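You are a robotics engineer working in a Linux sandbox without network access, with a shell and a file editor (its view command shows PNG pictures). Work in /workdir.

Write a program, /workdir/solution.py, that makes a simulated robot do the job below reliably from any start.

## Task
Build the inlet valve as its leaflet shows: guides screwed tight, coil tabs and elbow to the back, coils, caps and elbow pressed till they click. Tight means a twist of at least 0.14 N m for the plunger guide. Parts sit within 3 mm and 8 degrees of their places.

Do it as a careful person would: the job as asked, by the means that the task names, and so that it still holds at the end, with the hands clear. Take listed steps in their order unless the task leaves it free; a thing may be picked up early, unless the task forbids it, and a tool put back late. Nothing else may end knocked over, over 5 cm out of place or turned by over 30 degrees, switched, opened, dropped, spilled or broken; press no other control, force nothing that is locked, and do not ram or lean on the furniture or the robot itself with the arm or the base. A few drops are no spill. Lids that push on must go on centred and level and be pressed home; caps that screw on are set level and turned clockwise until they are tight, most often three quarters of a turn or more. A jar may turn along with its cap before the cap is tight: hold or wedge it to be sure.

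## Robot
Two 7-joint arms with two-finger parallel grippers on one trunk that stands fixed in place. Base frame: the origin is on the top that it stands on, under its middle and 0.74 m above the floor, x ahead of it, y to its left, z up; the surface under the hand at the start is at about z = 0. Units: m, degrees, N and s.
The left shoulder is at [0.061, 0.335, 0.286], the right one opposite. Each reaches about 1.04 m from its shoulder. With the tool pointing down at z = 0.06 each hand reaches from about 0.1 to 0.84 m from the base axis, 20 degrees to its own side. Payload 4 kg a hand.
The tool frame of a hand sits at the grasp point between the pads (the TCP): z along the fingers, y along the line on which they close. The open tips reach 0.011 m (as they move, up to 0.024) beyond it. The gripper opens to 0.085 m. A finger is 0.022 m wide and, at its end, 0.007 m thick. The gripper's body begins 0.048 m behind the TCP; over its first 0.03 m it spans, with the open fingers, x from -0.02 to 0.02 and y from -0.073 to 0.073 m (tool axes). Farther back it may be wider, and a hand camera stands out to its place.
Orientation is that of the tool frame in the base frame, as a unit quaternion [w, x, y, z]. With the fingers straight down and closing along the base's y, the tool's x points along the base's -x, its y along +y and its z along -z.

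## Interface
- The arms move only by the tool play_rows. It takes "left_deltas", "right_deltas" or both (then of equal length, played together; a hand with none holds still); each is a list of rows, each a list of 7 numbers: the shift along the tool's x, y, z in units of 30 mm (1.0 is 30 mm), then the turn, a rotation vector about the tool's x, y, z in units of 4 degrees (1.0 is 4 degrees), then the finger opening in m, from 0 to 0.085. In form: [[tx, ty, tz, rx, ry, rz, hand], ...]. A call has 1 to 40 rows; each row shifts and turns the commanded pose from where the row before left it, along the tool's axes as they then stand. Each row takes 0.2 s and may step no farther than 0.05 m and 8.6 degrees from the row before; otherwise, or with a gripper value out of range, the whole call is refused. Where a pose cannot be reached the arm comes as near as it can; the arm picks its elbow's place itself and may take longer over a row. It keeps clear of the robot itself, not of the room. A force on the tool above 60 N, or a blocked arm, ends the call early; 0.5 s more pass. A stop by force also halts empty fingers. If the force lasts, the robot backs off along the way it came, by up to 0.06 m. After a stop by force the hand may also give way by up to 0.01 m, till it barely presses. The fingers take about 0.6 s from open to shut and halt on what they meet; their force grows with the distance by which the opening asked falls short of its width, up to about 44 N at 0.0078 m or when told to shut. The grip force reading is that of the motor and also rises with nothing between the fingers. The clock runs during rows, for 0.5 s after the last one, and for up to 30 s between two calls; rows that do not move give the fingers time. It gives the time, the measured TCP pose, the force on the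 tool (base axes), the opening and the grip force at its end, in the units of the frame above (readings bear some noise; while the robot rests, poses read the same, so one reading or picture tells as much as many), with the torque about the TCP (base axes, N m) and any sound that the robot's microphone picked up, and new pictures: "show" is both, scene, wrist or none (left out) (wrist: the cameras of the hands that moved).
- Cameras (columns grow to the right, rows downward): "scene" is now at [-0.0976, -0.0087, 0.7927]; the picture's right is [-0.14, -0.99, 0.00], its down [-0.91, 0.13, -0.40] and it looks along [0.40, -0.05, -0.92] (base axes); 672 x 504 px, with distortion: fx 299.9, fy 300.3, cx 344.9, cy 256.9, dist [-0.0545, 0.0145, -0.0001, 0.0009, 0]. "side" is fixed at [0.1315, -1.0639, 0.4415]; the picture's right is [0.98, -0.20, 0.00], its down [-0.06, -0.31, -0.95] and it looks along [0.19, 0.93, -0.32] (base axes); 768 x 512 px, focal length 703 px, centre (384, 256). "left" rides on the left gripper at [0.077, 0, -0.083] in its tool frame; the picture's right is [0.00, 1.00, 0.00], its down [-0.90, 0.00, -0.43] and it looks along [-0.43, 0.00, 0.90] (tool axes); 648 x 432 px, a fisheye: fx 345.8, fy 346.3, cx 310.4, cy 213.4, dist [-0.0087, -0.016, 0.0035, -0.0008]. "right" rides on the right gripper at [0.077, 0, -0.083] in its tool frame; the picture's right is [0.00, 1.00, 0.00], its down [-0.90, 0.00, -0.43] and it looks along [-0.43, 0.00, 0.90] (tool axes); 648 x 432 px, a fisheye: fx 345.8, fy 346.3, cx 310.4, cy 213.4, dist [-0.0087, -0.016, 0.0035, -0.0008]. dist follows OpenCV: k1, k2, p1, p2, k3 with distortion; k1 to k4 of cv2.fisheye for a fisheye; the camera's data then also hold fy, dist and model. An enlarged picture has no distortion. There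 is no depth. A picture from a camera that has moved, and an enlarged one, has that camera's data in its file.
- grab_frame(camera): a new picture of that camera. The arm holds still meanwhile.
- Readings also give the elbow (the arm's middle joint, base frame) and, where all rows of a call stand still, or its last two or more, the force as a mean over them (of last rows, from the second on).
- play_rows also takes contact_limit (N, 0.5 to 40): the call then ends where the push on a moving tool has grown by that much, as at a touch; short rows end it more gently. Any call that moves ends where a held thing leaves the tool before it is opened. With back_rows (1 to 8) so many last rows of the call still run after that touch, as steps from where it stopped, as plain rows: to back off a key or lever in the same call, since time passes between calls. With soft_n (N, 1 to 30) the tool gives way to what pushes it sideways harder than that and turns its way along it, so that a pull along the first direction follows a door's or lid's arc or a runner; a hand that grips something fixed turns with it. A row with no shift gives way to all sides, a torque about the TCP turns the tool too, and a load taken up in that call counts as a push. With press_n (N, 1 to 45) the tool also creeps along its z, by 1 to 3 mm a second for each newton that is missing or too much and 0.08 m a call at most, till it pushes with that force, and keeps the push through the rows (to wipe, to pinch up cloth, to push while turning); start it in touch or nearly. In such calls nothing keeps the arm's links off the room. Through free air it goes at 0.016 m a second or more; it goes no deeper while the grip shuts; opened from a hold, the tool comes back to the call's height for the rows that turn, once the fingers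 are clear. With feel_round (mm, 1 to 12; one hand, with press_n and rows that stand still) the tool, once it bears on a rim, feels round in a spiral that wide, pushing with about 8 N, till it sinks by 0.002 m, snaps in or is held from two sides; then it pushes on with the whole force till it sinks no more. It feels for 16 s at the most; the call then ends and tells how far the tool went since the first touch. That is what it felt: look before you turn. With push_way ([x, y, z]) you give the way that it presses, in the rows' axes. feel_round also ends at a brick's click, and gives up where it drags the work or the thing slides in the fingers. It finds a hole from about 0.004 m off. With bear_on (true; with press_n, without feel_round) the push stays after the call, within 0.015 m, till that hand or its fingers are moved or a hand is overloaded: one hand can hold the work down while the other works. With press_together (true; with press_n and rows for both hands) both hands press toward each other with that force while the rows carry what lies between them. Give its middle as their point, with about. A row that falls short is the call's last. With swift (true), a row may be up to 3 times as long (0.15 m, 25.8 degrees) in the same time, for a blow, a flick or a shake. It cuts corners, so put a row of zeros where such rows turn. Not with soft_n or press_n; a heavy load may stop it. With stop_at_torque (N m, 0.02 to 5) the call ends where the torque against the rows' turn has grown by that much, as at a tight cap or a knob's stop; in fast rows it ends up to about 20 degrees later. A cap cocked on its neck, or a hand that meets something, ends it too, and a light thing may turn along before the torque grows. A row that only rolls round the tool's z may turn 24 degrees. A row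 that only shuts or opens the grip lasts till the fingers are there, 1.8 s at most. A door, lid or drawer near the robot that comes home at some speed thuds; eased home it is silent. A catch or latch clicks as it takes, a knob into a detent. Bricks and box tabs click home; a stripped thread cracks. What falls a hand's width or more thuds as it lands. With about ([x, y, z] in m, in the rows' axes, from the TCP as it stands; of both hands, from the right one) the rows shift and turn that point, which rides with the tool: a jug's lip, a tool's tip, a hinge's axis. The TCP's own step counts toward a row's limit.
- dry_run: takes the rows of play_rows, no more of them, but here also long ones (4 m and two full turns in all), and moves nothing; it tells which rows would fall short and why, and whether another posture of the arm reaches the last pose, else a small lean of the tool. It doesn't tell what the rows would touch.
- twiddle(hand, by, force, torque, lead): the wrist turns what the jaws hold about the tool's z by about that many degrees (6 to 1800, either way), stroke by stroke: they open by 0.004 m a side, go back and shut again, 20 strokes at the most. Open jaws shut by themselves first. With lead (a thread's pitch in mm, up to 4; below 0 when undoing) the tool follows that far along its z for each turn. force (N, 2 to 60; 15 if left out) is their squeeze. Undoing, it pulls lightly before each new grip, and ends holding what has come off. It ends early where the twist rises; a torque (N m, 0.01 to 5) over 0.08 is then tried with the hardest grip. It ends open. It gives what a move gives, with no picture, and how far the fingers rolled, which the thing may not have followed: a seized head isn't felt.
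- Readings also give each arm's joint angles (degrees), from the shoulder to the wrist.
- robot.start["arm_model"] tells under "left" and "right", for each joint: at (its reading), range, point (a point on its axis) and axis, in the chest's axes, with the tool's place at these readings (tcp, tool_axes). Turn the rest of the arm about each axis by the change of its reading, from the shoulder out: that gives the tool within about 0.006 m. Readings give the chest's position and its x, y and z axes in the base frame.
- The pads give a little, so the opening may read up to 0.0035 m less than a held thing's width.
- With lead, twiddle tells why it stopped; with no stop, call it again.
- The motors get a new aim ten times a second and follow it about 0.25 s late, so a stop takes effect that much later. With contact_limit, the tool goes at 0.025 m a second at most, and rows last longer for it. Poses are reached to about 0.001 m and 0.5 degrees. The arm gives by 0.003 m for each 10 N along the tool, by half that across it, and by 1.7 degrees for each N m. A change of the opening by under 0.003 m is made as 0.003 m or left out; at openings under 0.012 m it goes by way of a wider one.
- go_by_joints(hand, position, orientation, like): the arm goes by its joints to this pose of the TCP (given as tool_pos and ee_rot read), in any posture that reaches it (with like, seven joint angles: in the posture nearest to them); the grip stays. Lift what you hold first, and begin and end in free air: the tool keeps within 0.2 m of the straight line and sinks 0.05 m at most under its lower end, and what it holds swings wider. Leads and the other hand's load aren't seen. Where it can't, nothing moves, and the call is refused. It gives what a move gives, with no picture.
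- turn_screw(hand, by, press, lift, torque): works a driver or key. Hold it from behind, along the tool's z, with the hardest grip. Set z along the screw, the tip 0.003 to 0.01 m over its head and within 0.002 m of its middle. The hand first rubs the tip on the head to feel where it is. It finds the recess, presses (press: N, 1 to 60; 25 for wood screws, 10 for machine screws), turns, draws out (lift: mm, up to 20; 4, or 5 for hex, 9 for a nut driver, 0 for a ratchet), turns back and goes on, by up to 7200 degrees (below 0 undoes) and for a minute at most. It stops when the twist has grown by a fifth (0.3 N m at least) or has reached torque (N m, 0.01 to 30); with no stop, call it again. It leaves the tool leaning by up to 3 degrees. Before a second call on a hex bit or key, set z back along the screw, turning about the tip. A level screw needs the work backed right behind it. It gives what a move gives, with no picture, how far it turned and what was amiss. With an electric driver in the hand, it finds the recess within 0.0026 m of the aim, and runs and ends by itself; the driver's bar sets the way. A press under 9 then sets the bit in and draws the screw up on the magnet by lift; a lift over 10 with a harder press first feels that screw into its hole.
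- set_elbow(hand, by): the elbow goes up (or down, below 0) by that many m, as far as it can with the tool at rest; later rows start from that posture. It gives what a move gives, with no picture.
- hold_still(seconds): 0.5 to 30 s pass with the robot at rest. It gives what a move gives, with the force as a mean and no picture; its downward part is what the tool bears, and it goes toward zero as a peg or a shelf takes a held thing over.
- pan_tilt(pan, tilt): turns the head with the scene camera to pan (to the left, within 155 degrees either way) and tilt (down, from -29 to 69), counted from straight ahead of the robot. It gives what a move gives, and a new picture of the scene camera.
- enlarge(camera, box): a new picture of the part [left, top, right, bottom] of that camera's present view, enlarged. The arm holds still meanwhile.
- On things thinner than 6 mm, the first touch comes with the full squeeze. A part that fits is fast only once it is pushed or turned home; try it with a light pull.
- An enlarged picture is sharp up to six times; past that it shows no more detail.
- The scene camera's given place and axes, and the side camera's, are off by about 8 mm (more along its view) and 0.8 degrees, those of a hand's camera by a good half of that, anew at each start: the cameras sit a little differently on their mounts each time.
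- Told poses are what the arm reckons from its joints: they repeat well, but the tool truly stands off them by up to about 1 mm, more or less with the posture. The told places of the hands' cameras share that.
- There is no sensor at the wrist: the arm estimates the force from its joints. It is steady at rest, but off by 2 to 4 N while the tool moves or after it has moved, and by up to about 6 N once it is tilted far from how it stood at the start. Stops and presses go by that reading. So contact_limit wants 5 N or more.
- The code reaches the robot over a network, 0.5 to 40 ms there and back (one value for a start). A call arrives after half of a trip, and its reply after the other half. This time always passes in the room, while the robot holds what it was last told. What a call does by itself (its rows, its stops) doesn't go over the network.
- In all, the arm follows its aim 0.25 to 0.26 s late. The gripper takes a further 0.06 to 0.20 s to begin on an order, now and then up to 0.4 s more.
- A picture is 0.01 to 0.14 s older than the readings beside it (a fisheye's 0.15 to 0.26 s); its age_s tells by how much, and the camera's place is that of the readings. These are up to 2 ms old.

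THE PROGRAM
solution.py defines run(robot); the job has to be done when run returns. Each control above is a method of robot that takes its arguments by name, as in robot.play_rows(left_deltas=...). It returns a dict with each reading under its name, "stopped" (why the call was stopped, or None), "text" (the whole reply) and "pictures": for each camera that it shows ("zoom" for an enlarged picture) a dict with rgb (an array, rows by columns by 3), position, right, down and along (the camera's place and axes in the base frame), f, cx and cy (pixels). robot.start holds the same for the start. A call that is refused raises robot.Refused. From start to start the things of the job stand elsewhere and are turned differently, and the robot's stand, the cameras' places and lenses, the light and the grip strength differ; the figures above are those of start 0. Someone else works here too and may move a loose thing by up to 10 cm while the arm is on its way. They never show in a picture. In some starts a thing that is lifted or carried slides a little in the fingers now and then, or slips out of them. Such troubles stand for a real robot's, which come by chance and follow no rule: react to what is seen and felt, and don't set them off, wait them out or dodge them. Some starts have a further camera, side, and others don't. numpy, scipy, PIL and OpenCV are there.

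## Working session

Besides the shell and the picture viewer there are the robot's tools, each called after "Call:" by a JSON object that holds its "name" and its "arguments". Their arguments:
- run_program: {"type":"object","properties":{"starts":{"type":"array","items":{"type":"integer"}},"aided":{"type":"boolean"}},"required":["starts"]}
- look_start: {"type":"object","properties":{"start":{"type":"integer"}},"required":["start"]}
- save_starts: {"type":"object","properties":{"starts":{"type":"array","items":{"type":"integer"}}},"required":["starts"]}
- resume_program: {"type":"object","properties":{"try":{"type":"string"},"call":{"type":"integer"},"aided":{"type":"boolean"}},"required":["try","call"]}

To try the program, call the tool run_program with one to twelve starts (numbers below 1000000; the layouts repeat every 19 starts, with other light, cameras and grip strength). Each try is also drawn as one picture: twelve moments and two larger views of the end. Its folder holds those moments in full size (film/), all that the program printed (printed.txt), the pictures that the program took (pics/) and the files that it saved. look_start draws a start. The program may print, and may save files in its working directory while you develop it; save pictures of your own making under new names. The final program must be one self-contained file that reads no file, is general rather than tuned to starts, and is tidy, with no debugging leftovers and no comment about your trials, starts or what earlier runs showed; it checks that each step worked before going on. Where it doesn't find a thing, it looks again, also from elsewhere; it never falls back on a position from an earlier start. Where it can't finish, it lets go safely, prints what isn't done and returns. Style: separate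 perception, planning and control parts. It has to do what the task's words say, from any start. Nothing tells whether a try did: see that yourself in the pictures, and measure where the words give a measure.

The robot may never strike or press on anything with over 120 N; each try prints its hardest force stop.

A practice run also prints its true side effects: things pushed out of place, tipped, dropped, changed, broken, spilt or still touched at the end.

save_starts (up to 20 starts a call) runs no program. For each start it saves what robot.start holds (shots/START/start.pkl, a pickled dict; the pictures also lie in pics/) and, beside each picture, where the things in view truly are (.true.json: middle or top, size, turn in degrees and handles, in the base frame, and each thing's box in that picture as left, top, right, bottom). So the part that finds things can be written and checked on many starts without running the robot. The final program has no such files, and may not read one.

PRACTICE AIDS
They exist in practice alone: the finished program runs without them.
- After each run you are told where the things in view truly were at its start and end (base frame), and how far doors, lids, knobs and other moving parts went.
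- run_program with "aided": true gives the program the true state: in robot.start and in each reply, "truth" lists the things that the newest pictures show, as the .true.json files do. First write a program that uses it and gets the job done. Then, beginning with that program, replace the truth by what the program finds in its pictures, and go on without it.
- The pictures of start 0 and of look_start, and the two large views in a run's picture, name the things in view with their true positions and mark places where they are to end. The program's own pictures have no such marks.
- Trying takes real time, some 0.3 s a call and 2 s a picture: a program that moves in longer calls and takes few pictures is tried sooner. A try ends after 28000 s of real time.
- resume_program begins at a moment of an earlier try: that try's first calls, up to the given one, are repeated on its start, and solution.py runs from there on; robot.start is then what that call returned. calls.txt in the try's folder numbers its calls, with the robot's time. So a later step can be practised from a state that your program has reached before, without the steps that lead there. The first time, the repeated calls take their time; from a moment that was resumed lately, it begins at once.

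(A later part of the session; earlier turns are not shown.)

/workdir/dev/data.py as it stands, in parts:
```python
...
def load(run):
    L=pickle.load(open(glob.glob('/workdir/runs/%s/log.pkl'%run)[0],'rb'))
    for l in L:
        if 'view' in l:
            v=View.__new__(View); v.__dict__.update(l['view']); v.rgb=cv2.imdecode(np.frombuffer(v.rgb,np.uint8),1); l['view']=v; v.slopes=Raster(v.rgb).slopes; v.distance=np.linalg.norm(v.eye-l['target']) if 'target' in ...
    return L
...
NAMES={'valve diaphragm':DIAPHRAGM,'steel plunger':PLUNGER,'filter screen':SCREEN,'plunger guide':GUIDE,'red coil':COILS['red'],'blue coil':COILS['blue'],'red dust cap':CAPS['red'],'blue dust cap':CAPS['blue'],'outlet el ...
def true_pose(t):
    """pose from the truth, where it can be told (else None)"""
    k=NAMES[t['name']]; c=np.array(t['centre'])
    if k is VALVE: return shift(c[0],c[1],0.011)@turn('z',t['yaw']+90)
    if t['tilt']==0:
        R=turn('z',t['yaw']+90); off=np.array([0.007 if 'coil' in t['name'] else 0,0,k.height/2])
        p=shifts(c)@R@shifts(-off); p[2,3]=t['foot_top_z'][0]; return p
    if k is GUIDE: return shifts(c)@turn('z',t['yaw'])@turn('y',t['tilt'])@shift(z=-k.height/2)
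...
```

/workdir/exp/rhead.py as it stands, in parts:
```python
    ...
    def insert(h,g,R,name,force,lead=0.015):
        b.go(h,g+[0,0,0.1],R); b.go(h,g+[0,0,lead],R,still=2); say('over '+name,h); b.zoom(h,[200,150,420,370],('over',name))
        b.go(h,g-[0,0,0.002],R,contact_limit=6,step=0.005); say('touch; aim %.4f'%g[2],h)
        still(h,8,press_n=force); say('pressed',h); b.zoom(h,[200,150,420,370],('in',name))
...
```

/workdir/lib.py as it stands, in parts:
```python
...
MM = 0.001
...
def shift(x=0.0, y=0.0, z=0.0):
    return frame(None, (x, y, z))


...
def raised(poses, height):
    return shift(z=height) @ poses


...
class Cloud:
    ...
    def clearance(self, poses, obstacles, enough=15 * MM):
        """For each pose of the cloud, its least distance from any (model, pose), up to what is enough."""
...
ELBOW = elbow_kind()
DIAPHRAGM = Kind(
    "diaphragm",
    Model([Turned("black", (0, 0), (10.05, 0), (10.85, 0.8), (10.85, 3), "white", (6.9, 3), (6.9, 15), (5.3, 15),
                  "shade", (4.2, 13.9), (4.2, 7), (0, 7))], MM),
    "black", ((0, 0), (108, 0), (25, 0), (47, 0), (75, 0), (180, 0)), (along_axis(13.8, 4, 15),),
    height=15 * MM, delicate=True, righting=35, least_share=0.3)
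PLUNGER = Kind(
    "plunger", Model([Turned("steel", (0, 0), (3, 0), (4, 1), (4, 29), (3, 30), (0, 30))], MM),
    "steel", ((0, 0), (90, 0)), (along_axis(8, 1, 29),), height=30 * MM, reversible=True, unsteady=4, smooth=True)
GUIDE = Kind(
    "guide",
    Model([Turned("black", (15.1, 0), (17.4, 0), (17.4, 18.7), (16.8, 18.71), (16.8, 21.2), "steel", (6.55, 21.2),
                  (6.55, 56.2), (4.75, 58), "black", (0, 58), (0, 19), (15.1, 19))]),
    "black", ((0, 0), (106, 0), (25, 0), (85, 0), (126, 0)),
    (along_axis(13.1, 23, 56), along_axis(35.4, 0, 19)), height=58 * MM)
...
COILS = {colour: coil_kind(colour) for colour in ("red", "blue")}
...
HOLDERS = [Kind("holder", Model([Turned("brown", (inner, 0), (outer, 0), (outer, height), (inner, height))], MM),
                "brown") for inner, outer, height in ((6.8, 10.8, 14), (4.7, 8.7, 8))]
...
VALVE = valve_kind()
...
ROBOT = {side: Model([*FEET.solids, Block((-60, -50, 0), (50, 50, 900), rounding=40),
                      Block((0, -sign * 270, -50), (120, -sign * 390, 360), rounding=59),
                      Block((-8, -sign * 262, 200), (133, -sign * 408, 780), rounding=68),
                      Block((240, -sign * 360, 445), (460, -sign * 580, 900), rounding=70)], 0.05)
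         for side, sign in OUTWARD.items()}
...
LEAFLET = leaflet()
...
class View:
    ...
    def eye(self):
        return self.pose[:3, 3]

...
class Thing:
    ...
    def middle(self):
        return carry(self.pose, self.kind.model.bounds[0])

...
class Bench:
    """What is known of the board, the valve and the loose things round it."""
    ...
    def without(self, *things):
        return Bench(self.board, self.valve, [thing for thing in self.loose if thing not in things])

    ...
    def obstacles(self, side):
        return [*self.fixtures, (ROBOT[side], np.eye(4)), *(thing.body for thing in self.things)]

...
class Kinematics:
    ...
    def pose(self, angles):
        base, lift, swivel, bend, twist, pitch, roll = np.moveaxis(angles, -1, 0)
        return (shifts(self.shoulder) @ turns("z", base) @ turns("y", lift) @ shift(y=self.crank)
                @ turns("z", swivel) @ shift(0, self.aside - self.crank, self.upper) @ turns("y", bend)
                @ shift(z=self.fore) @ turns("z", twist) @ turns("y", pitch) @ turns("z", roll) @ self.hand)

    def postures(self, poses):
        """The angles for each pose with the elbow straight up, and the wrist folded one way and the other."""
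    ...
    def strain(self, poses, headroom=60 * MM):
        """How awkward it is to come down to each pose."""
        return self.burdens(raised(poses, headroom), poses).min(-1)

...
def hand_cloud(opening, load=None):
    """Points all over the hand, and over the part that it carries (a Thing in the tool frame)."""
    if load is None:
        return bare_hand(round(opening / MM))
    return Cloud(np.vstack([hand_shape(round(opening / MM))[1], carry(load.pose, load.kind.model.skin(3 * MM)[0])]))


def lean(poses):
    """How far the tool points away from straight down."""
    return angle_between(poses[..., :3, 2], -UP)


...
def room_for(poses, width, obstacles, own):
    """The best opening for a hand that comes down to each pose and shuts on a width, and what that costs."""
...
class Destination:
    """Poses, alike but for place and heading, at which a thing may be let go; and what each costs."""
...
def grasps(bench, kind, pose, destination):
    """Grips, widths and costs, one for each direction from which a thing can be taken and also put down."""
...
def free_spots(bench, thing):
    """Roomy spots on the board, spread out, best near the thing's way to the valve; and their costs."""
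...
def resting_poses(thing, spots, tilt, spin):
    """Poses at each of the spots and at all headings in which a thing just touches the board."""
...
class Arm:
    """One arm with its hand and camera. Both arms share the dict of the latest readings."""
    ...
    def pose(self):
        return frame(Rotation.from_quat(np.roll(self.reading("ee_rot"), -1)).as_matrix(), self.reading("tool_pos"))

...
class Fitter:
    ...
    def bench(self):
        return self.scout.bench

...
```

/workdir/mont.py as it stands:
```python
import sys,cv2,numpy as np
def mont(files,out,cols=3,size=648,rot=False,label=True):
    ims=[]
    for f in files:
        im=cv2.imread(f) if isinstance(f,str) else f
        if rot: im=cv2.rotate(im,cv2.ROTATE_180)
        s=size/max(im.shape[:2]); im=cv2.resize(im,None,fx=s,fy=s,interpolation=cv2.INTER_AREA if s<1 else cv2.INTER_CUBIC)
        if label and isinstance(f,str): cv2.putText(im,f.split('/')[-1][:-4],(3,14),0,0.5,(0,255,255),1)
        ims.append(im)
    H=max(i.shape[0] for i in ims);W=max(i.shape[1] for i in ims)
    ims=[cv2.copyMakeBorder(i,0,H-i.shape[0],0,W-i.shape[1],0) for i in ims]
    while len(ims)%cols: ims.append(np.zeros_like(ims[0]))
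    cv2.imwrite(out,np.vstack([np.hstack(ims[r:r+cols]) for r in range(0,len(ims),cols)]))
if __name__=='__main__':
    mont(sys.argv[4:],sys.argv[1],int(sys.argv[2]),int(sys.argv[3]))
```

```bash
cd /workdir; cat src/d_bench* src/h_scouting* src/j_job*
```

```text
class Setback(Exception):
    """Something did not go as planned, so things have to be looked at anew."""


@dataclasses.dataclass(eq=False)
class Thing:
    kind: Kind
    pose: np.ndarray
    support: float = 0.0        # the share of its edges that the pictures bore out
    score: float = 0.0          # all that spoke for it, as an area
    share: float = 0.0          # that as a share of all that could have

    @property
    def merit(self):
        return self.score * self.support

    @property
    def credible(self):
        return self.support > 0.25 and self.share > 0.15

    @property
    def borne_out(self):
        """For a thing that was fitted to several views at once."""
        return self.support > 0.35 and self.support + self.share > 0.58 and self.share > self.kind.least_share

    @property
    def sure(self):
        return self.support > 0.5 and self.share > 0.33

    def clashes(self, other):
        """Whether the two would take up the same room."""
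        if np.linalg.norm(self.middle - other.middle) > self.radius + other.radius:
            return False
        small, large = sorted((self, other), key=lambda thing: thing.radius)
        points = carry(inverse(large.pose) @ small.pose, small.kind.model.skin(2 * MM)[0])
        return (np.mean(large.kind.model.distance(points) < -0.5 * MM) > 0.08
                or np.linalg.norm(self.middle - other.middle) < small.radius / 2)

    @property
    def body(self):
        return self.kind.model, self.pose

    @property
    def middle(self):
        return carry(self.pose, self.kind.model.bounds[0])

    @property
    def radius(self):
        return self.kind.model.bounds[1]

    @property
    def tilt(self):
        return angle_between(self.pose[:3, 2], UP)


@dataclasses.dataclass(eq=False)
class Bench:
    """What is known of the board, the valve and the loose things round it."""

    board: np.ndarray
    valve: Thing = None
    loose: list = dataclasses.field(default_factory=list)

    @property
    def things(self):
        return self.loose + [self.valve] * (self.valve is not None)

    def without(self, *things):
        return Bench(self.board, self.valve, [thing for thing in self.loose if thing not in things])

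    def ground(self, points):
        """The height of the table, the board or the valve's plate under each point, edges aside."""
        height = np.zeros(points.shape[:-1])
        levels = [(self.board, BOARD_HALF, BOARD_TOP)]
        if self.valve:
            levels.append((self.valve.pose, PLATE_HALF, PLATE_TOP))
        for pose, half, top in levels:
            over = np.all(np.abs(carry(inverse(pose), points)[..., :2]) <= half - 2.5 * MM, axis=-1)
            height[over] = pose[2, 3] + top
        return height

    def gap_under(self, kind, pose):
        points = carry(pose, np.vstack([kind.model.skin(2 * MM)[0], *kind.model.lattices]))
        return np.min(points[:, 2] - self.ground(points))

    @property
    def fixtures(self):
        return [(BOARD, self.board), (ROOM, self.board)]

    def obstacles(self, side):
        return [*self.fixtures, (ROBOT[side], np.eye(4)), *(thing.body for thing in self.things)]

    def blinds(self, target, size):
        """The things that are near enough to hide a target, other than the target itself."""
        return [thing.body for thing in self.things
                if size / 4 < np.linalg.norm(thing.middle - target) < size + thing.radius + 50 * MM]


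class Scout:
    """Takes the hand cameras where they are needed, and keeps the bench up to date."""

    def __init__(self, robot):
        readings = dict(robot.start)
        self.robot = robot
        self.arms = [Arm(robot, side, readings) for side in OUTWARD]
        self.dice = Dice()
        self.bench = None
        self.fitted = ()        # the steps whose parts are in the valve
        self.doubted = []       # those of them that the latest views did not bear out

    def use(self, arm):
        """Parks the other arm."""
        for other in self.arms:
            if other is not arm:
                other.park(self.bench)
        return arm

    def look(self, target, distance, slant, radius, earlier=(), arms=None):
        """A view of a ball round the target, from another side than the earlier views."""
        eyes = [view.eye for view in earlier]
        options = [(arm, *vantage(arm, self.bench, target, distance, slant, eyes, self.dice))
                   for arm in arms or self.arms]
        arm, pose, cost = min(options, key=lambda option: option[2] + option[0].parked)
        if not np.isfinite(cost):
            raise Setback("no camera can be brought to look there")
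        self.use(arm).travel(self.bench, pose)
        return arm.picture(self.bench, target, radius)

    def look_round(self, target, distance, slants, radius, arms=None):
        views = []
        for slant in slants:
            views.append(self.look(target, distance, slant, radius, views, arms))
        return views

    def get_bearings(self):
        """Finds the board, the valve and the loose things, and calibrates both hand cameras on the way."""
        for arm in self.arms:
            arm.parked = arm.hop(arm.resting_angles())
        self.bench, views = Bench(self.seek_board()), []
        for arm in self.arms:
            if self.bench.valve is None:
                self.seek_valve([arm])
            valve_views = self.look_round(self.bench.valve.middle, 0.24, (15, 35, 35), 0.085, [arm])
            calibration = calibrate(valve_views, self.bench.valve)
            if calibration is None:
                raise Setback(f"the {arm.side} camera could not be calibrated")
            arm.mounting, self.bench.valve = calibration
            views += self.sweep(0, [OUTWARD[arm.side]], [arm])
        board = find_board(views, 4 * MM)
        self.bench.board = refine_board(self.bench.board if board is None else board, views)
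        self.take_stock(views)
        for count in (1, 2):
            if any(self.wanting(kind) > 0 for kind in LOOSE_KINDS):
                self.take_stock(self.sweep(count))

    def seek_board(self):
        picture = self.robot.start["pictures"]["scene"]
        for pan, tilt in ((0, 66), (-20, 60), (20, 60), (0, 50)):
            board = find_board([View(picture)], 5 * MM)
            if board is not None:
                return board
            picture = self.arms[0].call("pan_tilt", pan=pan, tilt=tilt)["pictures"]["scene"]
        raise Setback("the board is not to be seen")

    def seek_valve(self, arms=None):
        for x, y in itertools.product((-0.04, 0.04), (0, 0.18, -0.18)):
            target = carry(self.bench.board, np.array([x, y, 0.03]))
            valve = find_valve(self.look(target, 0.33, 15, 0.17, arms=arms), valve_with(self.fitted), target, 0.12)
            if valve:
                self.bench.valve = on_board(valve)
                return
        raise Setback("the valve is not to be seen")

    def sweep(self, count, sides=(1, -1), arms=None):
        """Views that cover the board and the table before it; each count looks from other places."""
        xs, ys = ((-0.16, 0.04), (0.285, 0.095)) if count == 0 else ((-0.22, -0.08, 0.07), (0.4, 0.24, 0.08))
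        views = []
        for side in sides:
            for row, y in enumerate(ys[::side]):
                for x in xs[::(-1) ** row]:
                    target = carry(self.bench.board, np.array([x, side * y, 0.015]))
                    with contextlib.suppress(Setback):
                        views.append(self.look(target, 0.34 if count == 0 else 0.28, (15, 35, 10)[count % 3],
                                               0.15 if count == 0 else 0.12, arms=arms))
        return views

    def wanting(self, kind):
        """How many more of a kind the leaflet needs than are known."""
        needed = sum(step.kind is kind and step not in self.fitted for step in LEAFLET)
        return needed - sum(thing.kind is kind for thing in self.bench.loose)

    def note(self, things):
        """Puts things on the bench in place of any that were thought to be there."""
        for thing in sorted(things, key=lambda thing: -thing.merit):
            replaced = [other for other in self.bench.loose if other.clashes(thing)]
            if thing.sure or all(other.kind is thing.kind or other.merit < thing.merit for other in replaced):
                self.bench.loose = self.bench.without(*replaced).loose + [thing]

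    def take_stock(self, views):
        """Notes what is plain in the views, and looks closely at what might be a missing part."""
        seen = best_of([thing for view in views for thing in glimpse(view, self.bench)])
        self.note([thing for thing in seen if thing.sure])
        hints = sorted((thing for thing in seen if not thing.sure), key=lambda thing: -thing.support * thing.share)
        for hint in hints:
            if any(self.wanting(kind) > 0 for kind in LOOSE_KINDS if kind.colour == hint.kind.colour):
                if not any(hint.clashes(thing) for thing in self.bench.loose):
                    with contextlib.suppress(Setback):
                        self.inspect(hint)

    def inspect(self, doubted):
        """Looks closely at the place of a thing, which has to show up anew, and returns what is there."""
        views, bench = self.look_round(doubted.middle, 0.2, (25, 35), 0.07), self.bench.without(doubted)
        exposed = [thing for thing in bench.loose if all(
            share_shown(view.behind(*self.bench.blinds(thing.middle, thing.radius)), thing) > 0.9 for view in views)]
        found = study(views, bench, [doubted, *exposed])
        self.bench = bench.without(*(thing for thing in exposed if not any(map(thing.clashes, found))))
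        self.note(best_of(thing for thing in found if thing.borne_out))
        return [thing for thing in found if thing in self.bench.loose]

    def search(self, kind, near, count):
        """Looks for a missing part: first round a place, then everywhere."""
        if near is not None:
            self.take_stock(self.look_round(np.array([*near[:2], 0.02]), 0.3, (15, 30), 0.15))
        if not any(thing.kind is kind for thing in self.bench.loose):
            views = self.sweep(count)
            if count > 1:
                self.bench.loose = [thing for thing in self.bench.loose if thing.sure and thing.kind.colour != kind.colour]
            self.take_stock(views)

    def track_valve(self, *views):
        """Notes where the valve is; returns the views, shifted so that they agree on that."""
        found = [follow_valve(self.bench.valve, view) for view in views]
        if not all(found) or apart(found[0].pose, found[-1].pose)[0] > 4 * MM:
            raise Setback("the valve is not where it was")
        pose = between(found[0].pose, found[-1].pose, 0.5)
        self.bench.valve = dataclasses.replace(found[0], pose=pose)
        return [view.moved(pose @ inverse(valve.pose)) for view, valve in zip(views, found)]

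    def view_valve(self, target):
        """Two views of a spot on the valve (in its frame), which is sought anew if it has moved."""
        with contextlib.suppress(Setback):
            return self.track_valve(*self.look_round(carry(self.bench.valve.pose, target), 0.2, (30, 35), 0.08))
        self.seek_valve()
        return self.track_valve(*self.look_round(carry(self.bench.valve.pose, target), 0.22, (20, 30), 0.09))

    def review(self, step):
        """How the part of a step sits in the valve, or None if it is not there. Other parts may come into doubt."""
        views = self.view_valve(step.home[:3, 3] * (1, 0.6, 1) + step.kind.height / 2 * UP)
        valve, others = self.bench.valve, self.others(step)
        part = seated_part(step, valve, others, views)
        self.set_fitted([*others, step] if part else others)
        self.doubted = [other for other in others if not other.fastening and not covered(other, self.fitted)
                        and seems_gone(other, valve, self.others(other), views)]
        return part and Misfit.of(step, valve, part.pose)

    def set_fitted(self, steps):
        self.fitted = tuple(step for step in LEAFLET if step in steps)
        self.bench.valve.kind = valve_with(self.fitted)

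    def others(self, step):
        return tuple(other for other in self.fitted if other is not step)

    def heard_click(self):
        return any("snap" in sound or "click" in sound for arm in self.arms for sound in arm.sounds)

    def forget_sounds(self):
        for arm in self.arms:
            arm.sounds.clear()


# ======================================================================================
# The job: the leaflet's steps in their order, each checked before the next
# ======================================================================================

class Job:
    ATTEMPTS = 8

    def __init__(self, robot):
        self.scout = Scout(robot)
        self.fitter = Fitter(self.scout)
        self.begun, self.done = set(), set()

    def persist(self, action, *arguments):
        """Repeats an action after each setback, with the hands cleared in between."""
        for attempt in range(self.ATTEMPTS):
            self.scout.dice.unrest = min(0.6 * attempt, 2.0)
            try:
                if attempt and self.scout.bench:
                    self.fitter.clear_hands()
                return action(attempt, *arguments)
            except Setback as setback:
                print(f"Setback: {setback}.")
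        raise Setback("too many setbacks")

    def run(self):
        self.persist(lambda attempt: self.scout.get_bearings())
        for step in LEAFLET + [step for step in LEAFLET if not covered(step, LEAFLET)]:
            self.persist(self.do, step)
            for doubted in self.scout.doubted:
                self.persist(self.do, doubted)

    def do(self, attempt, step):
        """Does what a step still needs."""
        scout, fitter = self.scout, self.fitter
        misfit = scout.review(step) if step in self.begun else None
        if step in self.done:
            if misfit and misfit.at_home:
                return
            if not attempt:
                raise Setback(f"the {step} seems to have left its home")
            self.done.remove(step)
            scout.forget_sounds()
        if step not in scout.fitted:
            self.bring(step, attempt)
            scout.set_fitted([*scout.fitted, step])
        elif not step.fastening and not misfit.at_home:
            fitter.press(step, (8, 15))
        if not step.kind.round:
            self.align(step)
        if step.fastening == "click":
            fitter.press(step, (18, 30, 45, 55))
            if not scout.heard_click() and attempt < 2:
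                raise Setback(f"the {step} did not click")
        elif step.fastening == "screw":
            fitter.screw_home(step)
            fitter.tighten(step)
        misfit = scout.review(step)
        if not misfit or not misfit.at_home:
            raise Setback(f"the {step} is not at home")
        self.done.add(step)

    def align(self, step):
        for _ in range(4):
            misfit = self.scout.review(step)
            if misfit is None:
                raise Setback(f"the {step} is not in its place")
            if abs(misfit.turned) < 3:
                return
            self.fitter.turn_true(step, misfit)
        raise Setback(f"the {step} does not come to face the back")

    def bring(self, step, attempt):
        """Finds a part, moves it until it is handy, and sets it in."""
        scout, fitter = self.scout, self.fitter
        for moves in range(5):
            thing = self.find(step, attempt)
            plan = plan_next(scout.arms, scout.bench, thing, step, scout.dice, 2 + moves)
            if plan is None:
                raise Setback(f"there is no way to take the {thing.kind.name}")
            fitter.take(plan, thing)
            if plan.final:
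                self.begun.add(step)
                return fitter.set_in(plan, step)
            fitter.put_down(plan)
        raise Setback(f"the {step.kind.name} cannot be made handy")

    def find(self, step, attempt):
        """A part for the step, freshly seen from close by."""
        scout, kind = self.scout, step.kind
        near = self.fitter.last_place
        for count in range(4):
            known = [thing for thing in scout.bench.loose if thing.kind is kind]
            if known:
                thing = known[-1 - attempt % len(known)]
                near = thing.middle
                found = [other for other in scout.inspect(thing) if other.kind is kind]
                if found:
                    return min(found, key=lambda other: np.linalg.norm(other.middle - near))
            scout.search(kind, near, count)
        raise Setback(f"no {kind.name} is to be seen")

    def withdraw(self, attempt):
        self.fitter.clear_hands()
        self.scout.use(None)

    def finish(self):
        with contextlib.suppress(Setback):
            if self.scout.bench:
                self.persist(self.withdraw)
        missing = [str(step) for step in LEAFLET if step not in self.done]
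        print("Not done: " + ", ".join(missing) if missing else "The valve is built.")


def run(robot):
    job = Job(robot)
    try:
        job.run()
    except Setback as setback:
        print(f"Giving up: {setback}.")
    finally:
        job.finish()
```

```bash
cd /workdir; cat src/b_catalogue*; cat > /tmp/t1.py <<'E'
import sys; sys.path.insert(0,'dev')
from data import *
import lib
class R: pass
rows=pickle.load(open('dev/spots.pkl','rb'))
rb=R(); rb.start=pickle.load(open('shots/0/start.pkl','rb')); rd=dict(rb.start)
arms=[Arm(rb,s,rd) for s in ('left','right')]
r='019_start26'
T=load(r)[0]['truth']; b=[t for t in T if 'board' in t['name']][0]['centre']; bench=Bench(shift(b[0],b[1])); bench.valve=Thing(VALVE,true_pose([t for t in T if t['name']=='valve body'][0]))
for t in T:
    if t['name'] in NAMES and t['name']!='valve body':
        c=[x for x in rows if x['run']==r and x['ok'] and x['tc']==t['centre'] and x['kind']!='holder']
        bench.loose.append(Thing(NAMES[t['name']],true_pose(t) if t['tilt']==0 else max(c,key=lambda x:x['sup']*x['score'])['pose']))
print(b)
for th in bench.loose: print(th.kind.name, th.middle.round(3), round(th.tilt))
for h,k in (((.019,.139),0),((-.114,-.123),1),((-.052,.186),0)): bench.loose.append(Thing(HOLDERS[k],shift(b[0]+h[0],b[1]+h[1],.011)))
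th=[t for t in bench.loose if t.kind is COILS['red']][0]
step=[s for s in LEAFLET if s.kind is th.kind][0]
bench.loose=[t for t in bench.loose if t.kind not in (ELBOW,DIAPHRAGM,PLUNGER,GUIDE)]
be=bench.without(th)
spots,costs=free_spots(be,th)
d=Destination(resting_poses(th,spots,0,0),np.zeros(len(spots)*18),73,False)
grips,widths,costs=grasps(be,th.kind,th.pose,d)
arm=arms[1]
picks=th.pose@grips
st=arm.kinematics.strain(picks)
op,ex=room_for(picks,widths[0],be.obstacles('right'),[th.body])
for i in np.argsort(costs+np.minimum(st,20))[:60]:
    print(i,round(widths[i],3),'lean %.0f'%lean(picks[i]),'c %.1f st %.1f room %.1f'%(costs[i],st[i],ex[i]),arm.kinematics.postures(picks[i])[0].round(), 'rob',[ (hand_cloud(widths[0]+.0065).clearance(raised(picks[i:i+1],z*MM),[(ROBOT['right'],np.eye(4))],.004)*1e3).round(1)[0] for z in (0,35)])
E
python3 /tmp/t1.py
```

```text
# ======================================================================================
# Catalogue: the shapes of the parts, the valve, the board and the hand (sizes in mm)
# ======================================================================================

@dataclasses.dataclass(eq=False)
class Hold:
    """Where the pads may pinch a part: between them lie the contact points, in its own frame."""

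    width: float
    contacts: np.ndarray
    closing: tuple = None       # the line on which they close; None for any across the z axis


def along_axis(width, low, high):
    return Hold(width * MM, np.outer(spaced(low, high, 1.0), UP) * MM)


def across_faces(width, middle, radius, closing):
    ring = [(radius * np.cos(a), radius * np.sin(a), 0) for a in spaced(0, 2 * np.pi, 0.5)]
    return Hold(width * MM, (carry(turn_onto(UP, closing), np.array(ring)) + middle) * MM, closing)


@dataclasses.dataclass(eq=False)
class Kind:
    """A sort of thing. Its own z axis points up when it sits in the valve."""

    name: str
    model: Model
    colour: str                 # the paint that gives it away in a picture
    rests: tuple = ((0, 0),)    # how it may lie, handiest first: (tilt about y, after a spin about z)
    holds: tuple = ()
    round: bool = True          # whether a spin about z leaves it as it was
    height: float = 0.0
    delicate: bool = False
    reversible: bool = False    # whether its two ends are alike
    righting: float = 0.0       # the tilt from which it falls back upright by itself
    press_opening: float = 0.0  # the opening at which both finger tips bear on its top
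    side_width: float = 0.0     # how wide it is along y, if it has to face a certain way
    unsteady: float = 0.0       # what it costs to stand it up on the board
    least_share: float = 0.0    # how much of it has to show to tell it from a shadow
    smooth: bool = False        # whether its bare flank is needed to tell it from print

    @property
    def flip(self):
        return shift(z=self.height) @ turn("y", 180)


def coil_kind(colour):
    pins = [Block((23, y - 0.4, 16.4), (32, y + 0.4, 22.6)) for y in (-4.5, 4.5)]
    body = Turned("steel", (8.3, 0), (16, 0), (16, 2), colour, (15.7, 2.01), "steel", (15.7, 30), (16, 30.01),
                  (16, 32), "shade", (6.9, 32), "steel", (6.9, 1.4))
    model = Model([body, Block((12, -8.8, 12), (23.3, 8.8, 27.1), colour, 0.7), *pins])
    rests = [(0, 0), *itertools.product((90, 45, 135), (-65, 65)), (45, 0), (45, 180), (90, 180), (180, 0)]
    return Kind(f"{colour} coil", model, colour, tuple(rests), (along_axis(32, 0, 32),), False, 32 * MM,
                press_opening=18 * MM, side_width=32 * MM)


def cap_kind(colour):
    model = Model([Turned(colour, (13.7, 0), (16.25, 0), (16.25, 32), (15.4, 33), (0, 33), (0, 31), (13.7, 31))])
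    rests = ((0, 0), (90, 0), (25, 0), (155, 0), (180, 0))
    return Kind(f"{colour} cap", model, colour, rests, (along_axis(32.5, 0, 32),), height=33 * MM)


def elbow_kind():
    barbs = [corner for z in (14.95, 20.7, 26.45) for corner in ((5.4, z), (6.3, z + 0.01))]
    model = Model([Block((-9, -9, 12), (9, 9, 34), "yellow", 2.7),
                   Turned("yellow", (0, 0), (4.7, 0), (6, 1.3), (6, 13), (0, 13)),
                   Placed(Turned("yellow", (0, 8), (5.4, 8), *barbs, (5.4, 32.2), (0, 32.2)),
                          shift(z=25 * MM) @ turn("y", 90))])
    holds = (across_faces(41.2, (11.6, 0, 25), 4, (1, 0, 0)), across_faces(18, (0, 0, 27), 4, (0, 1, 0)),
             across_faces(34, (0, 0, 17), 3.5, (0, 0, 1)))
    rests = ((90, 90), (90, -90), (90, 180), (180, 0), (35, 0))
    return Kind("elbow", model, "yellow", rests, holds, False, 34 * MM, side_width=18 * MM)


ELBOW = elbow_kind()
DIAPHRAGM = Kind(
    "diaphragm",
    Model([Turned("black", (0, 0), (10.05, 0), (10.85, 0.8), (10.85, 3), "white", (6.9, 3), (6.9, 15), (5.3, 15),
                  "shade", (4.2, 13.9), (4.2, 7), (0, 7))], MM),
    "black", ((0, 0), (108, 0), (25, 0), (47, 0), (75, 0), (180, 0)), (along_axis(13.8, 4, 15),),
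    height=15 * MM, delicate=True, righting=35, least_share=0.3)
PLUNGER = Kind(
    "plunger", Model([Turned("steel", (0, 0), (3, 0), (4, 1), (4, 29), (3, 30), (0, 30))], MM),
    "steel", ((0, 0), (90, 0)), (along_axis(8, 1, 29),), height=30 * MM, reversible=True, unsteady=4, smooth=True)
GUIDE = Kind(
    "guide",
    Model([Turned("black", (15.1, 0), (17.4, 0), (17.4, 18.7), (16.8, 18.71), (16.8, 21.2), "steel", (6.55, 21.2),
                  (6.55, 56.2), (4.75, 58), "black", (0, 58), (0, 19), (15.1, 19))]),
    "black", ((0, 0), (106, 0), (25, 0), (85, 0), (126, 0)),
    (along_axis(13.1, 23, 56), along_axis(35.4, 0, 19)), height=58 * MM)
SCREEN = Kind(
    "screen",
    Model([Turned("green", (0, 0), (7.8, 0), (9, 1.2), (9, 6), (12.3, 6), (12.3, 8.6), "steel", (7.5, 8.6),
                  (7.4, 18), (5.1, 20), (0, 20))], MM),
    "green", ((0, 0), (60, 0), (30, 0), (118, 0), (180, 0)), (along_axis(15, 9.5, 18),),
    height=20 * MM, delicate=True, righting=20)
COILS = {colour: coil_kind(colour) for colour in ("red", "blue")}
CAPS = {colour: cap_kind(colour) for colour in ("red", "blue")}
HOLDERS = [Kind("holder", Model([Turned("brown", (inner, 0), (outer, 0), (outer, height), (inner, height))], MM),
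                "brown") for inner, outer, height in ((6.8, 10.8, 14), (4.7, 8.7, 8))]

LOOSE_KINDS = [ELBOW, *COILS.values(), *CAPS.values(), SCREEN, *HOLDERS, GUIDE, DIAPHRAGM, PLUNGER]

# The valve's frame: on the board under its middle, x to the back, y to the hot side.
SIDES = {"red": 34, "blue": -34}
SEAT_X, INLET_X, OUTLET_X = 16, -32, 48
PLATE_HALF, PLATE_TOP = np.array([65, 71]) * MM, 14 * MM
THREAD_PITCH = 1.5 * MM
TIGHT = 0.14                    # N m


def valve_kind():
    def at(x, y, *outline):
        return Placed(Turned(*outline), shift(x * MM, y * MM))

    def socket(foot, top, outer, inner, floor, chamfer):
        return ("white", (0, foot), (outer, foot), (outer, top), (inner + chamfer, top), "shade",
                (inner, top - chamfer), (inner, floor), (0, floor))

    solids = [Block((-3, -54, 14), (35, 54, 33), "white", 2.5), Block((33, -11, 14), (60, 11, 23), "white", 1.5),
              at(OUTLET_X, 0, *socket(22, 37, 10.55, 6.15, 23, 1.2))]
    for colour, y in SIDES.items():
        solids += [at(SEAT_X, y, *socket(32, 46, 14.1, 11.4, 40.4, 1)),
                   at(INLET_X, y, *socket(23, 41, 13.25, 9.25, 27, 1)),
                   at(INLET_X, y, colour, (0, 14), (16.45, 14), (16.45, 24), (0, 24)),
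                   at(SEAT_X, np.sign(y) * 62, (0, 14), (3.8, 14), (3.8, 15.2), (3, 16), (0, 16)),
                   Block((-18, y - 7.8, 14), (-1, y + 7.8, 23.8), "white", 1.5),
                   Block((-62.3, y - 15, 14), (-51.5, y + 15, 14.3), colour)]
    return Kind("valve", Model(solids, 2 * MM, Block((-65, -71, 0), (65, 71, 14))), "red", round=False)


VALVE = valve_kind()

# The board's frame: on the table under its middle. The leaflet stands behind it.
BOARD_TOP, RAIL_WIDTH = 11 * MM, 12 * MM
BOARD_HALF = np.array([160, 370]) * MM
BOARD = Model([Block((-160, 358, 0), (160, 370, 33)), Block((-160, -370, 0), (160, -358, 33))], 4 * MM,
              Block((-160, -370, 0), (160, 370, 11)))
ROOM = Model([Block((168, -900, 0), (600, 900, 120)), Block((215, -900, 0), (600, 900, 280)),
              Block((370, -900, 0), (600, 900, 900)), Block((-500, 690, 0), (600, 900, 900))], 0.1,
             Block((-500, -900, -200), (600, 900, 0)))

# What each arm has to keep off, in the base frame: the head's pole, both arms' feet, the other arm at rest.
OUTWARD = {"left": 1, "right": -1}
FEET = Model([Block((-50, -50, -20), (85, 50, 60), rounding=10), Block((-50, -40, 0), (40, 40, 900), rounding=30),
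              *(Block((12, y - 48, -50), (108, y + 48, 340), rounding=47) for y in (-330, 330))], 0.05)
ROBOT = {side: Model([*FEET.solids, Block((-60, -50, 0), (50, 50, 900), rounding=40),
                      Block((0, -sign * 270, -50), (120, -sign * 390, 360), rounding=59),
                      Block((-8, -sign * 262, 200), (133, -sign * 408, 780), rounding=68),
                      Block((240, -sign * 360, 445), (460, -sign * 580, 900), rounding=70)], 0.05)
         for side, sign in OUTWARD.items()}


@dataclasses.dataclass(eq=False)
class Step:
    """One part of the leaflet: where the part ends in the valve, and how it gets there."""

    kind: Kind
    where: str
    home: np.ndarray
    clear: float                # how far above its home it is free of all that it goes over or into
    entry: float                # how far above its home the close fit begins
    proud: float                # how far above its home it may stay when it is only set in
    lean: float                 # how far the hand may lean from upright to set it in
    fastening: str              # None, "click" or "screw"

    def __str__(self):
        return f"{self.kind.name} ({self.where})"


def leaflet():
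    def step(kind, where, place, heights, lean, fastening=None):
        return Step(kind, where, shifts(np.array(place) * MM), *np.array(heights) * MM, lean, fastening)

    def pair(kinds, where, x, z, *rest):
        return [step(kinds[colour] if isinstance(kinds, dict) else kinds, f"{colour} {where}", (x, y, z), *rest)
                for colour, y in SIDES.items()]

    return [step(ELBOW, "outlet", (OUTLET_X, 0, 25), (12, 12, 7), 65, "click"),
            *pair(DIAPHRAGM, "seat", SEAT_X, 40.4, (6, 6, 1.5), 85),
            *pair(PLUNGER, "seat", SEAT_X, 47.4, (8, 8, 1.5), 70),
            *pair(GUIDE, "seat", SEAT_X, 37.8, (40, 21, 6.5), 0, "screw"),
            *pair(COILS, "seat", SEAT_X, 59.2, (37, 37, 6), 0, "click"),
            *pair(SCREEN, "inlet", INLET_X, 34.3, (7, 7, 1.5), 85),
            *pair(CAPS, "inlet", INLET_X, 24.2, (30, 19, 7), 0, "click")]


LEAFLET = leaflet()


def covered(step, fitted):
    """Whether the part of a later step sits over that of this one."""
    return any(other.where == step.where for other in LEAFLET[LEAFLET.index(step) + 1:] if other in fitted)


@functools.lru_cache(maxsize=None)
def valve_with(steps):
    """The valve with the parts of these steps at home in it."""
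    bare = [solid for solid in VALVE.model.solids if solid is not VALVE.model.floor]
    parts = [Placed(solid, step.home) for step in steps for solid in step.kind.model.solids]
    return dataclasses.replace(VALVE, model=Model(bare + parts, VALVE.model.step, VALVE.model.floor))


# The hand, in its tool frame.
PAD_HALF_WIDTH = 11 * MM
FULL_OPENING = 85 * MM
ARM_GIVE = 0.3 * MM             # for each newton along the tool
TOOL_DOWN = frame(np.diag([-1.0, 1.0, -1.0]))
CAMERA_ON_TOOL = frame(np.array([[0, -0.9026, -0.4305], [1, 0, 0], [0, -0.4305, 0.9026]]), (0.077, 0, -0.083))


def tip_reach(opening):
    """How far the finger tips lie beyond the tool's point."""
    return np.interp(opening / MM, (0, 14, 24, 36, 45, 56, 85), (23.6, 24, 23.6, 22.5, 21.5, 19.5, 11)) * MM


@functools.lru_cache(maxsize=None)
def hand_shape(opening_mm):
    """The fingers as a model, and points all over the hand and the wrist."""
    gap, tip = opening_mm / 2, tip_reach(opening_mm * MM) / MM
    fingers = [(Block((-x, side * inner, low), (x, side * outer, high)), step) for side in (-1, 1)
               for x, inner, outer, low, high, step in (
                   (11, gap, gap + 7, tip - 6, tip, 3), (11, gap, gap + 13, tip - 38, tip - 6, 5),
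                   (19, max(gap - 8, 1), gap + 28, tip - 58, tip - 38, 8))]
    reach = max(gap + 28, 64)
    body = [(Block((-20, -reach, -85), (20, reach, tip - 58)), 13), (Block((-55, -18, -118), (-20, 18, -82)), 15),
            (Block((62, -15, -115), (98, 15, -81)), 12), (Block((35, -47, -163), (80, 47, -140)), 24),
            (Block((-38, -38, -220), (38, 38, -85)), 26), (Block((-48, -48, -355), (48, 48, -220)), 34)]
    points = np.vstack([block.lattice(step * MM) for block, step in fingers + body])
    return Model([block for block, _ in fingers]), points
[0.341, -0.08, 0.017]
diaphragm [ 0.13  -0.019  0.008] 0
plunger [ 0.222 -0.263  0.026] 0
screen [ 0.407 -0.013  0.021] 0
diaphragm [ 0.372 -0.312  0.018] 0
plunger [0.462 0.063 0.026] 0
screen [ 0.335 -0.221  0.021] 0
guide [0.14  0.199 0.014] 104
red coil [ 0.153 -0.343  0.016] 0
red cap [0.185 0.253 0.028] 0
guide [ 0.137 -0.158  0.017] 115
blue coil [0.385 0.166 0.027] 0
blue cap [ 0.287 -0.396  0.027] 0
elbow [ 0.374 -0.07   0.02 ] 90
55 0.032 lean 50 c 1.4 st 0.0 room inf [-27.  53.  -0. 129.   8.  48.  -0.] rob [np.float64(4.0), np.float64(4.0)]
56 0.032 lean 40 c 1.0 st 0.4 room inf [-26.  46.  -0. 137.   9.  37.  -1.] rob [np.float64(4.0), np.float64(4.0)]
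43 0.032 lean 40 c 1.0 st 1.2 room inf [-36.  46.  -0. 139.  14.  35.  -2.] rob [np.float64(4.0), np.float64(4.0)]
42 0.032 lean 50 c 1.4 st 1.4 room inf [-38.  53.  -0. 131.  12.  46.  -1.] rob [np.float64(4.0), np.float64(4.0)]
28 0.032 lean 70 c 2.7 st 2.0 room inf [  84.   70.    0.  128.  -20.   53. -174.] rob [np.float64(-19.3), np.float64(-19.3)]
41 0.032 lean 70 c 2.7 st 2.9 room inf [ 100.   71.    0.  132.  -21.   48. -171.] rob [np.float64(-49.2), np.float64(-49.2)]
54 0.032 lean 70 c 2.7 st 4.7 room inf [ 117.   73.    0.  135.  -20.   43. -170.] rob [np.float64(-46.0), np.float64(-46.0)]
40 0.032 lean 60 c 2.0 st 8.0 room inf [  98.   65.    0.  140.  -26.   37. -168.] rob [np.float64(-36.7), np.float64(-36.7)]
34 0.032 lean 0 c 0.0 st inf room inf [  -5.   58.   -0.  180. -180.   58. -121.] rob [np.float64(-21.4), np.float64(-21.4)]
5 0.032 lean 0 c 0.0 st inf room inf [ -5.  58.  -0. 180. 180.  58.  44.] rob [np.float64(-32.9), np.float64(-32.9)]
18 0.032 lean 0 c 0.0 st inf room inf [ -5.  58.  -0. 180. 180.  58.  29.] rob [np.float64(-42.8), np.float64(-42.8)]
27 0.032 lean 0 c 0.0 st inf room inf [  -5.   58.   -0.  180. -180.   58. -106.] rob [np.float64(-27.2), np.float64(-27.2)]
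26 0.032 lean 0 c 0.0 st inf room inf [  -5.   58.   -0.  180. -180.   58.   14.] rob [np.float64(-43.4), np.float64(-43.4)]
60 0.032 lean 0 c 0.0 st inf room inf [  -5.   58.   -0.  180. -180.   58. -151.] rob [np.float64(-19.8), np.float64(-19.8)]
47 0.032 lean 0 c 0.0 st inf room inf [  -5.   58.   -0.  180. -180.   58. -136.] rob [np.float64(-28.3), np.float64(-28.3)]
70 0.032 lean 0 c 0.0 st inf room inf [ -5.  58.  -0. 180. 180.  58.  74.] rob [np.float64(-27.2), np.float64(-27.2)]
68 0.032 lean 0 c 0.0 st inf room inf [  -5.   58.   -0.  180.  180.   58. -166.] rob [np.float64(-18.1), np.float64(-18.1)]
76 0.032 lean 0 c 0.0 st inf room inf [ -5.  58.  -0. 180. 180.  58.  59.] rob [np.float64(-21.4), np.float64(-21.4)]
17 0.032 lean 10 c 0.6 st inf room inf [  29.   46.    0.  180. -168.   51.   56.] rob [np.float64(-42.7), np.float64(-42.7)]
33 0.032 lean 10 c 0.6 st inf room inf [ -28.   38.   -0.  167.  161.   18. -126.] rob [np.float64(-13.5), np.float64(-13.5)]
59 0.032 lean 10 c 0.6 st inf room inf [ -16.   35.   -0.  164.  163.   10. -146.] rob [np.float64(-2.0), np.float64(-2.0)]
46 0.032 lean 10 c 0.6 st inf room inf [ -22.   36.   -0.  165.  160.   14. -134.] rob [np.float64(-0.3), np.float64(-0.3)]
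6 0.032 lean 10 c 0.6 st inf room inf [-22.  36.  -0. 165. 160.  13.  46.] rob [np.float64(-30.4), np.float64(-30.4)]
4 0.032 lean 10 c 0.6 st inf room inf [  34.   53.    0.  180. -168.   55.   75.] rob [np.float64(-34.8), np.float64(-33.7)]
75 0.032 lean 10 c 0.6 st inf room inf [  34.   59.    0.  180. -168.   58.   91.] rob [np.float64(-34.1), np.float64(-34.1)]
19 0.032 lean 10 c 0.6 st inf room inf [-16.  35.  -0. 164. 163.  10.  34.] rob [np.float64(-24.3), np.float64(-24.3)]
77 0.032 lean 10 c 0.6 st inf room inf [-28.  38.  -0. 167. 161.  18.  55.] rob [np.float64(-19.5), np.float64(-19.5)]
3 0.032 lean 20 c 0.7 st inf room inf [  78.   64.    0.  180. -160.   54.  116.] rob [np.float64(-37.4), np.float64(-37.4)]
32 0.032 lean 20 c 0.7 st inf room inf [-38.  35.  -0. 158.  59.  10. -35.] rob [np.float64(-5.2), np.float64(-5.2)]
16 0.032 lean 20 c 0.7 st inf room inf [  92.   56.    0.  180. -157.   46.  112.] rob [np.float64(-43.6), np.float64(-43.1)]
45 0.032 lean 20 c 0.7 st inf room 0.0 [-30.  34.  -0. 156.  36.  11. -18.] rob [np.float64(4.0), np.float64(4.0)]
58 0.032 lean 20 c 0.7 st inf room 0.0 [-21.  34.  -0. 154.  21.  12.  -8.] rob [np.float64(4.0), np.float64(4.0)]
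74 0.032 lean 20 c 0.7 st inf room inf [  66.   65.    0.  179. -161.   52.  120.] rob [np.float64(-36.6), np.float64(-36.6)]
73 0.032 lean 30 c 0.8 st inf room inf [  82.   51.    0.  166. -124.   19.   95.] rob [np.float64(-36.7), np.float64(-36.7)]
2 0.032 lean 30 c 0.8 st inf room inf [  98.   63.    0.  172. -150.   33.  125.] rob [np.float64(-44.5), np.float64(-44.5)]
31 0.032 lean 30 c 0.8 st inf room 1.7 [-44.  40.  -0. 149.  28.  22.  -9.] rob [np.float64(2.4), np.float64(2.4)]
44 0.032 lean 30 c 0.8 st inf room 0.4 [-34.  39.  -0. 147.  19.  24.  -4.] rob [np.float64(4.0), np.float64(4.0)]
15 0.032 lean 30 c 0.8 st inf room inf [ 118.   82.    0.  180. -164.   56.  146.] rob [np.float64(-43.2), np.float64(-43.2)]
57 0.032 lean 30 c 0.8 st inf room 0.0 [-24.  39.  -0. 145.  12.  26.  -2.] rob [np.float64(4.0), np.float64(4.0)]
35 0.032 lean 10 c 0.8 st inf room inf [  34.   59.    0.  180. -168.   58.  -89.] rob [np.float64(-34.1), np.float64(-34.1)]
61 0.032 lean 10 c 0.8 st inf room inf [  29.   46.    0.  180. -168.   51. -125.] rob [np.float64(-42.7), np.float64(-42.7)]
48 0.032 lean 10 c 0.8 st inf room inf [  34.   53.    0.  180. -168.   55. -104.] rob [np.float64(-34.8), np.float64(-33.2)]
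72 0.032 lean 40 c 1.0 st inf room inf [ 91.  53.   0. 157. -67.  17.  46.] rob [np.float64(-36.6), np.float64(-36.6)]
14 0.032 lean 40 c 1.0 st inf room inf [ 127.   65.    0.  166. -135.   17.  121.] rob [np.float64(-43.0), np.float64(-43.0)]
1 0.032 lean 40 c 1.0 st inf room inf [107.  58.   0. 161. -97.  15.  79.] rob [np.float64(-46.0), np.float64(-46.0)]
30 0.032 lean 40 c 1.0 st inf room inf [-48.  46.  -0. 141.  20.  33.  -4.] rob [np.float64(4.0), np.float64(4.0)]
7 0.032 lean 20 c 1.0 st inf room inf [-30.  34.  -0. 156.  36.  11. 162.] rob [np.float64(-6.7), np.float64(-6.7)]
20 0.032 lean 20 c 1.0 st inf room inf [-21.  34.  -0. 154.  21.  12. 172.] rob [np.float64(-16.0), np.float64(-16.0)]
78 0.032 lean 20 c 1.0 st inf room inf [-38.  35.  -0. 158.  59.  10. 146.] rob [np.float64(-12.7), np.float64(-12.7)]
29 0.032 lean 50 c 1.4 st inf room inf [-50.  53.  -0. 133.  16.  44.  -2.] rob [np.float64(4.0), np.float64(4.0)]
13 0.032 lean 50 c 1.4 st inf room inf [131.  65.   0. 156. -55.  14.  44.] rob [np.float64(-43.2), np.float64(-43.2)]
0 0.032 lean 50 c 1.4 st inf room inf [112.  62.   0. 152. -46.  20.  32.] rob [np.float64(-45.9), np.float64(-45.9)]
71 0.032 lean 50 c 1.4 st inf room inf [ 95.  59.   0. 149. -38.  26.  22.] rob [np.float64(-36.6), np.float64(-36.6)]
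62 0.032 lean 20 c 1.4 st inf room inf [  93.   55.    0.  180. -157.   45.  -68.] rob [np.float64(-43.6), np.float64(-43.1)]
36 0.032 lean 20 c 1.4 st inf room inf [  66.   66.    0.  179. -161.   53.  -60.] rob [np.float64(-36.6), np.float64(-36.6)]
49 0.032 lean 20 c 1.4 st inf room inf [  78.   64.    0.  180. -160.   54.  -64.] rob [np.float64(-37.4), np.float64(-37.4)]
8 0.032 lean 30 c 1.6 st inf room 0.4 [-34.  39.  -0. 147.  19.  24. 176.] rob [np.float64(4.0), np.float64(4.0)]
79 0.032 lean 30 c 1.6 st inf room 1.7 [-44.  40.  -0. 149.  28.  22. 171.] rob [np.float64(2.4), np.float64(2.4)]
21 0.032 lean 30 c 1.6 st inf room inf [-24.  39.  -0. 145.  12.  26. 178.] rob [np.float64(-0.6), np.float64(-0.6)]
63 0.032 lean 30 c 1.8 st inf room inf [ 118.   82.    0.  180. -164.   56.  -34.] rob [np.float64(-43.2), np.float64(-43.2)]
```

```bash
cd /workdir; cat >> /tmp/t1.py <<'E'
print('----')
names=['board','room','robot']+[t.kind.name for t in be.things]
for i in (55,56,43,42,30,44):
    print(i, picks[i][:3,3].round(3), picks[i][:3,2].round(2))
    for op in (.032,.0385,.048):
      for n,ob in list(zip(names,be.obstacles('right')))+[('own',th.body)]:
        g=[round(hand_cloud(op).clearance(raised(picks[i:i+1],z*MM),[ob],.004)[0]*1e3,1) for z in range(0,40,7)]
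        if min(g)<3.9: print('   ',op,n,[float(x) for x in g])
E
python3 /tmp/t1.py | sed -n '/----/,$p'
```

```text
----
55 [ 0.155 -0.342  0.026] [-0.64  0.43 -0.64]
    0.032 board [-3.4, -0.7, 4.0, 4.0, 4.0, 4.0]
    0.032 room [3.3, 4.0, 4.0, 4.0, 4.0, 4.0]
    0.032 blue cap [-1.2, -1.2, -1.2, -1.2, -1.2, 1.7]
    0.032 own [0.3, 0.1, 0.1, -0.1, -0.1, 4.0]
    0.0385 board [-3.4, -0.7, 4.0, 4.0, 4.0, 4.0]
    0.0385 room [3.4, 4.0, 4.0, 4.0, 4.0, 4.0]
    0.0385 blue cap [-1.2, -1.2, -1.2, -1.2, -1.2, 1.7]
    0.0385 own [3.3, 3.2, 3.1, 3.0, 3.0, 4.0]
    0.048 board [-3.4, -0.7, 4.0, 4.0, 4.0, 4.0]
    0.048 room [3.4, 4.0, 4.0, 4.0, 4.0, 4.0]
    0.048 blue cap [-1.2, -1.2, -1.2, -1.2, -1.2, 1.7]
56 [ 0.154 -0.341  0.029] [-0.53  0.36 -0.77]
    0.032 blue cap [-1.0, -0.5, 3.3, 4.0, 4.0, 4.0]
    0.032 own [-0.1, 0.1, 0.1, -0.1, 0.1, 4.0]
    0.0385 blue cap [-1.0, -0.5, 3.3, 4.0, 4.0, 4.0]
    0.0385 own [3.0, 3.1, 3.2, 3.0, 3.2, 4.0]
    0.048 blue cap [-1.0, -0.5, 3.3, 4.0, 4.0, 4.0]
43 [ 0.153 -0.343  0.029] [-0.42  0.49 -0.77]
    0.032 board [-4.0, 1.7, 4.0, 4.0, 4.0, 4.0]
    0.032 own [-0.1, 0.1, 0.1, -0.1, 0.1, 4.0]
    0.0385 board [-4.0, 1.7, 4.0, 4.0, 4.0, 4.0]
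    0.0385 own [3.0, 3.1, 3.2, 3.0, 3.2, 4.0]
    0.048 board [-4.0, 1.7, 4.0, 4.0, 4.0, 4.0]
42 [ 0.154 -0.344  0.026] [-0.5   0.58 -0.64]
    0.032 board [-5.6, -5.6, -5.6, -3.4, -1.6, 4.0]
    0.032 room [3.3, 4.0, 4.0, 4.0, 4.0, 4.0]
    0.032 own [0.3, 0.1, 0.1, -0.1, -0.1, 4.0]
    0.0385 board [-5.6, -5.6, -5.6, -3.4, -1.6, 4.0]
    0.0385 room [3.4, 4.0, 4.0, 4.0, 4.0, 4.0]
    0.0385 own [3.3, 3.2, 3.1, 3.0, 3.0, 4.0]
    0.048 board [-5.6, -5.6, -5.6, -3.4, -1.6, 4.0]
    0.048 room [3.4, 4.0, 4.0, 4.0, 4.0, 4.0]
30 [ 0.151 -0.344  0.029] [-0.28  0.58 -0.77]
    0.032 board [0.5, 2.4, 4.0, 4.0, 4.0, 4.0]
    0.032 own [-0.1, 0.1, 0.1, -0.1, 0.1, 4.0]
    0.0385 board [0.5, 2.4, 4.0, 4.0, 4.0, 4.0]
    0.0385 own [3.0, 3.1, 3.2, 3.0, 3.2, 4.0]
    0.048 board [-0.9, 2.4, 4.0, 4.0, 4.0, 4.0]
    0.048 robot [3.4, 3.4, 3.4, 3.4, 3.4, 3.4]
44 [ 0.151 -0.341  0.031] [-0.33  0.38 -0.87]
    0.032 own [-0.1, 0.2, 0.2, -0.1, 1.5, 4.0]
    0.0385 own [3.0, 3.2, 3.1, 3.1, 4.0, 4.0]
    0.048 board [1.3, 4.0, 4.0, 4.0, 4.0, 4.0]
```

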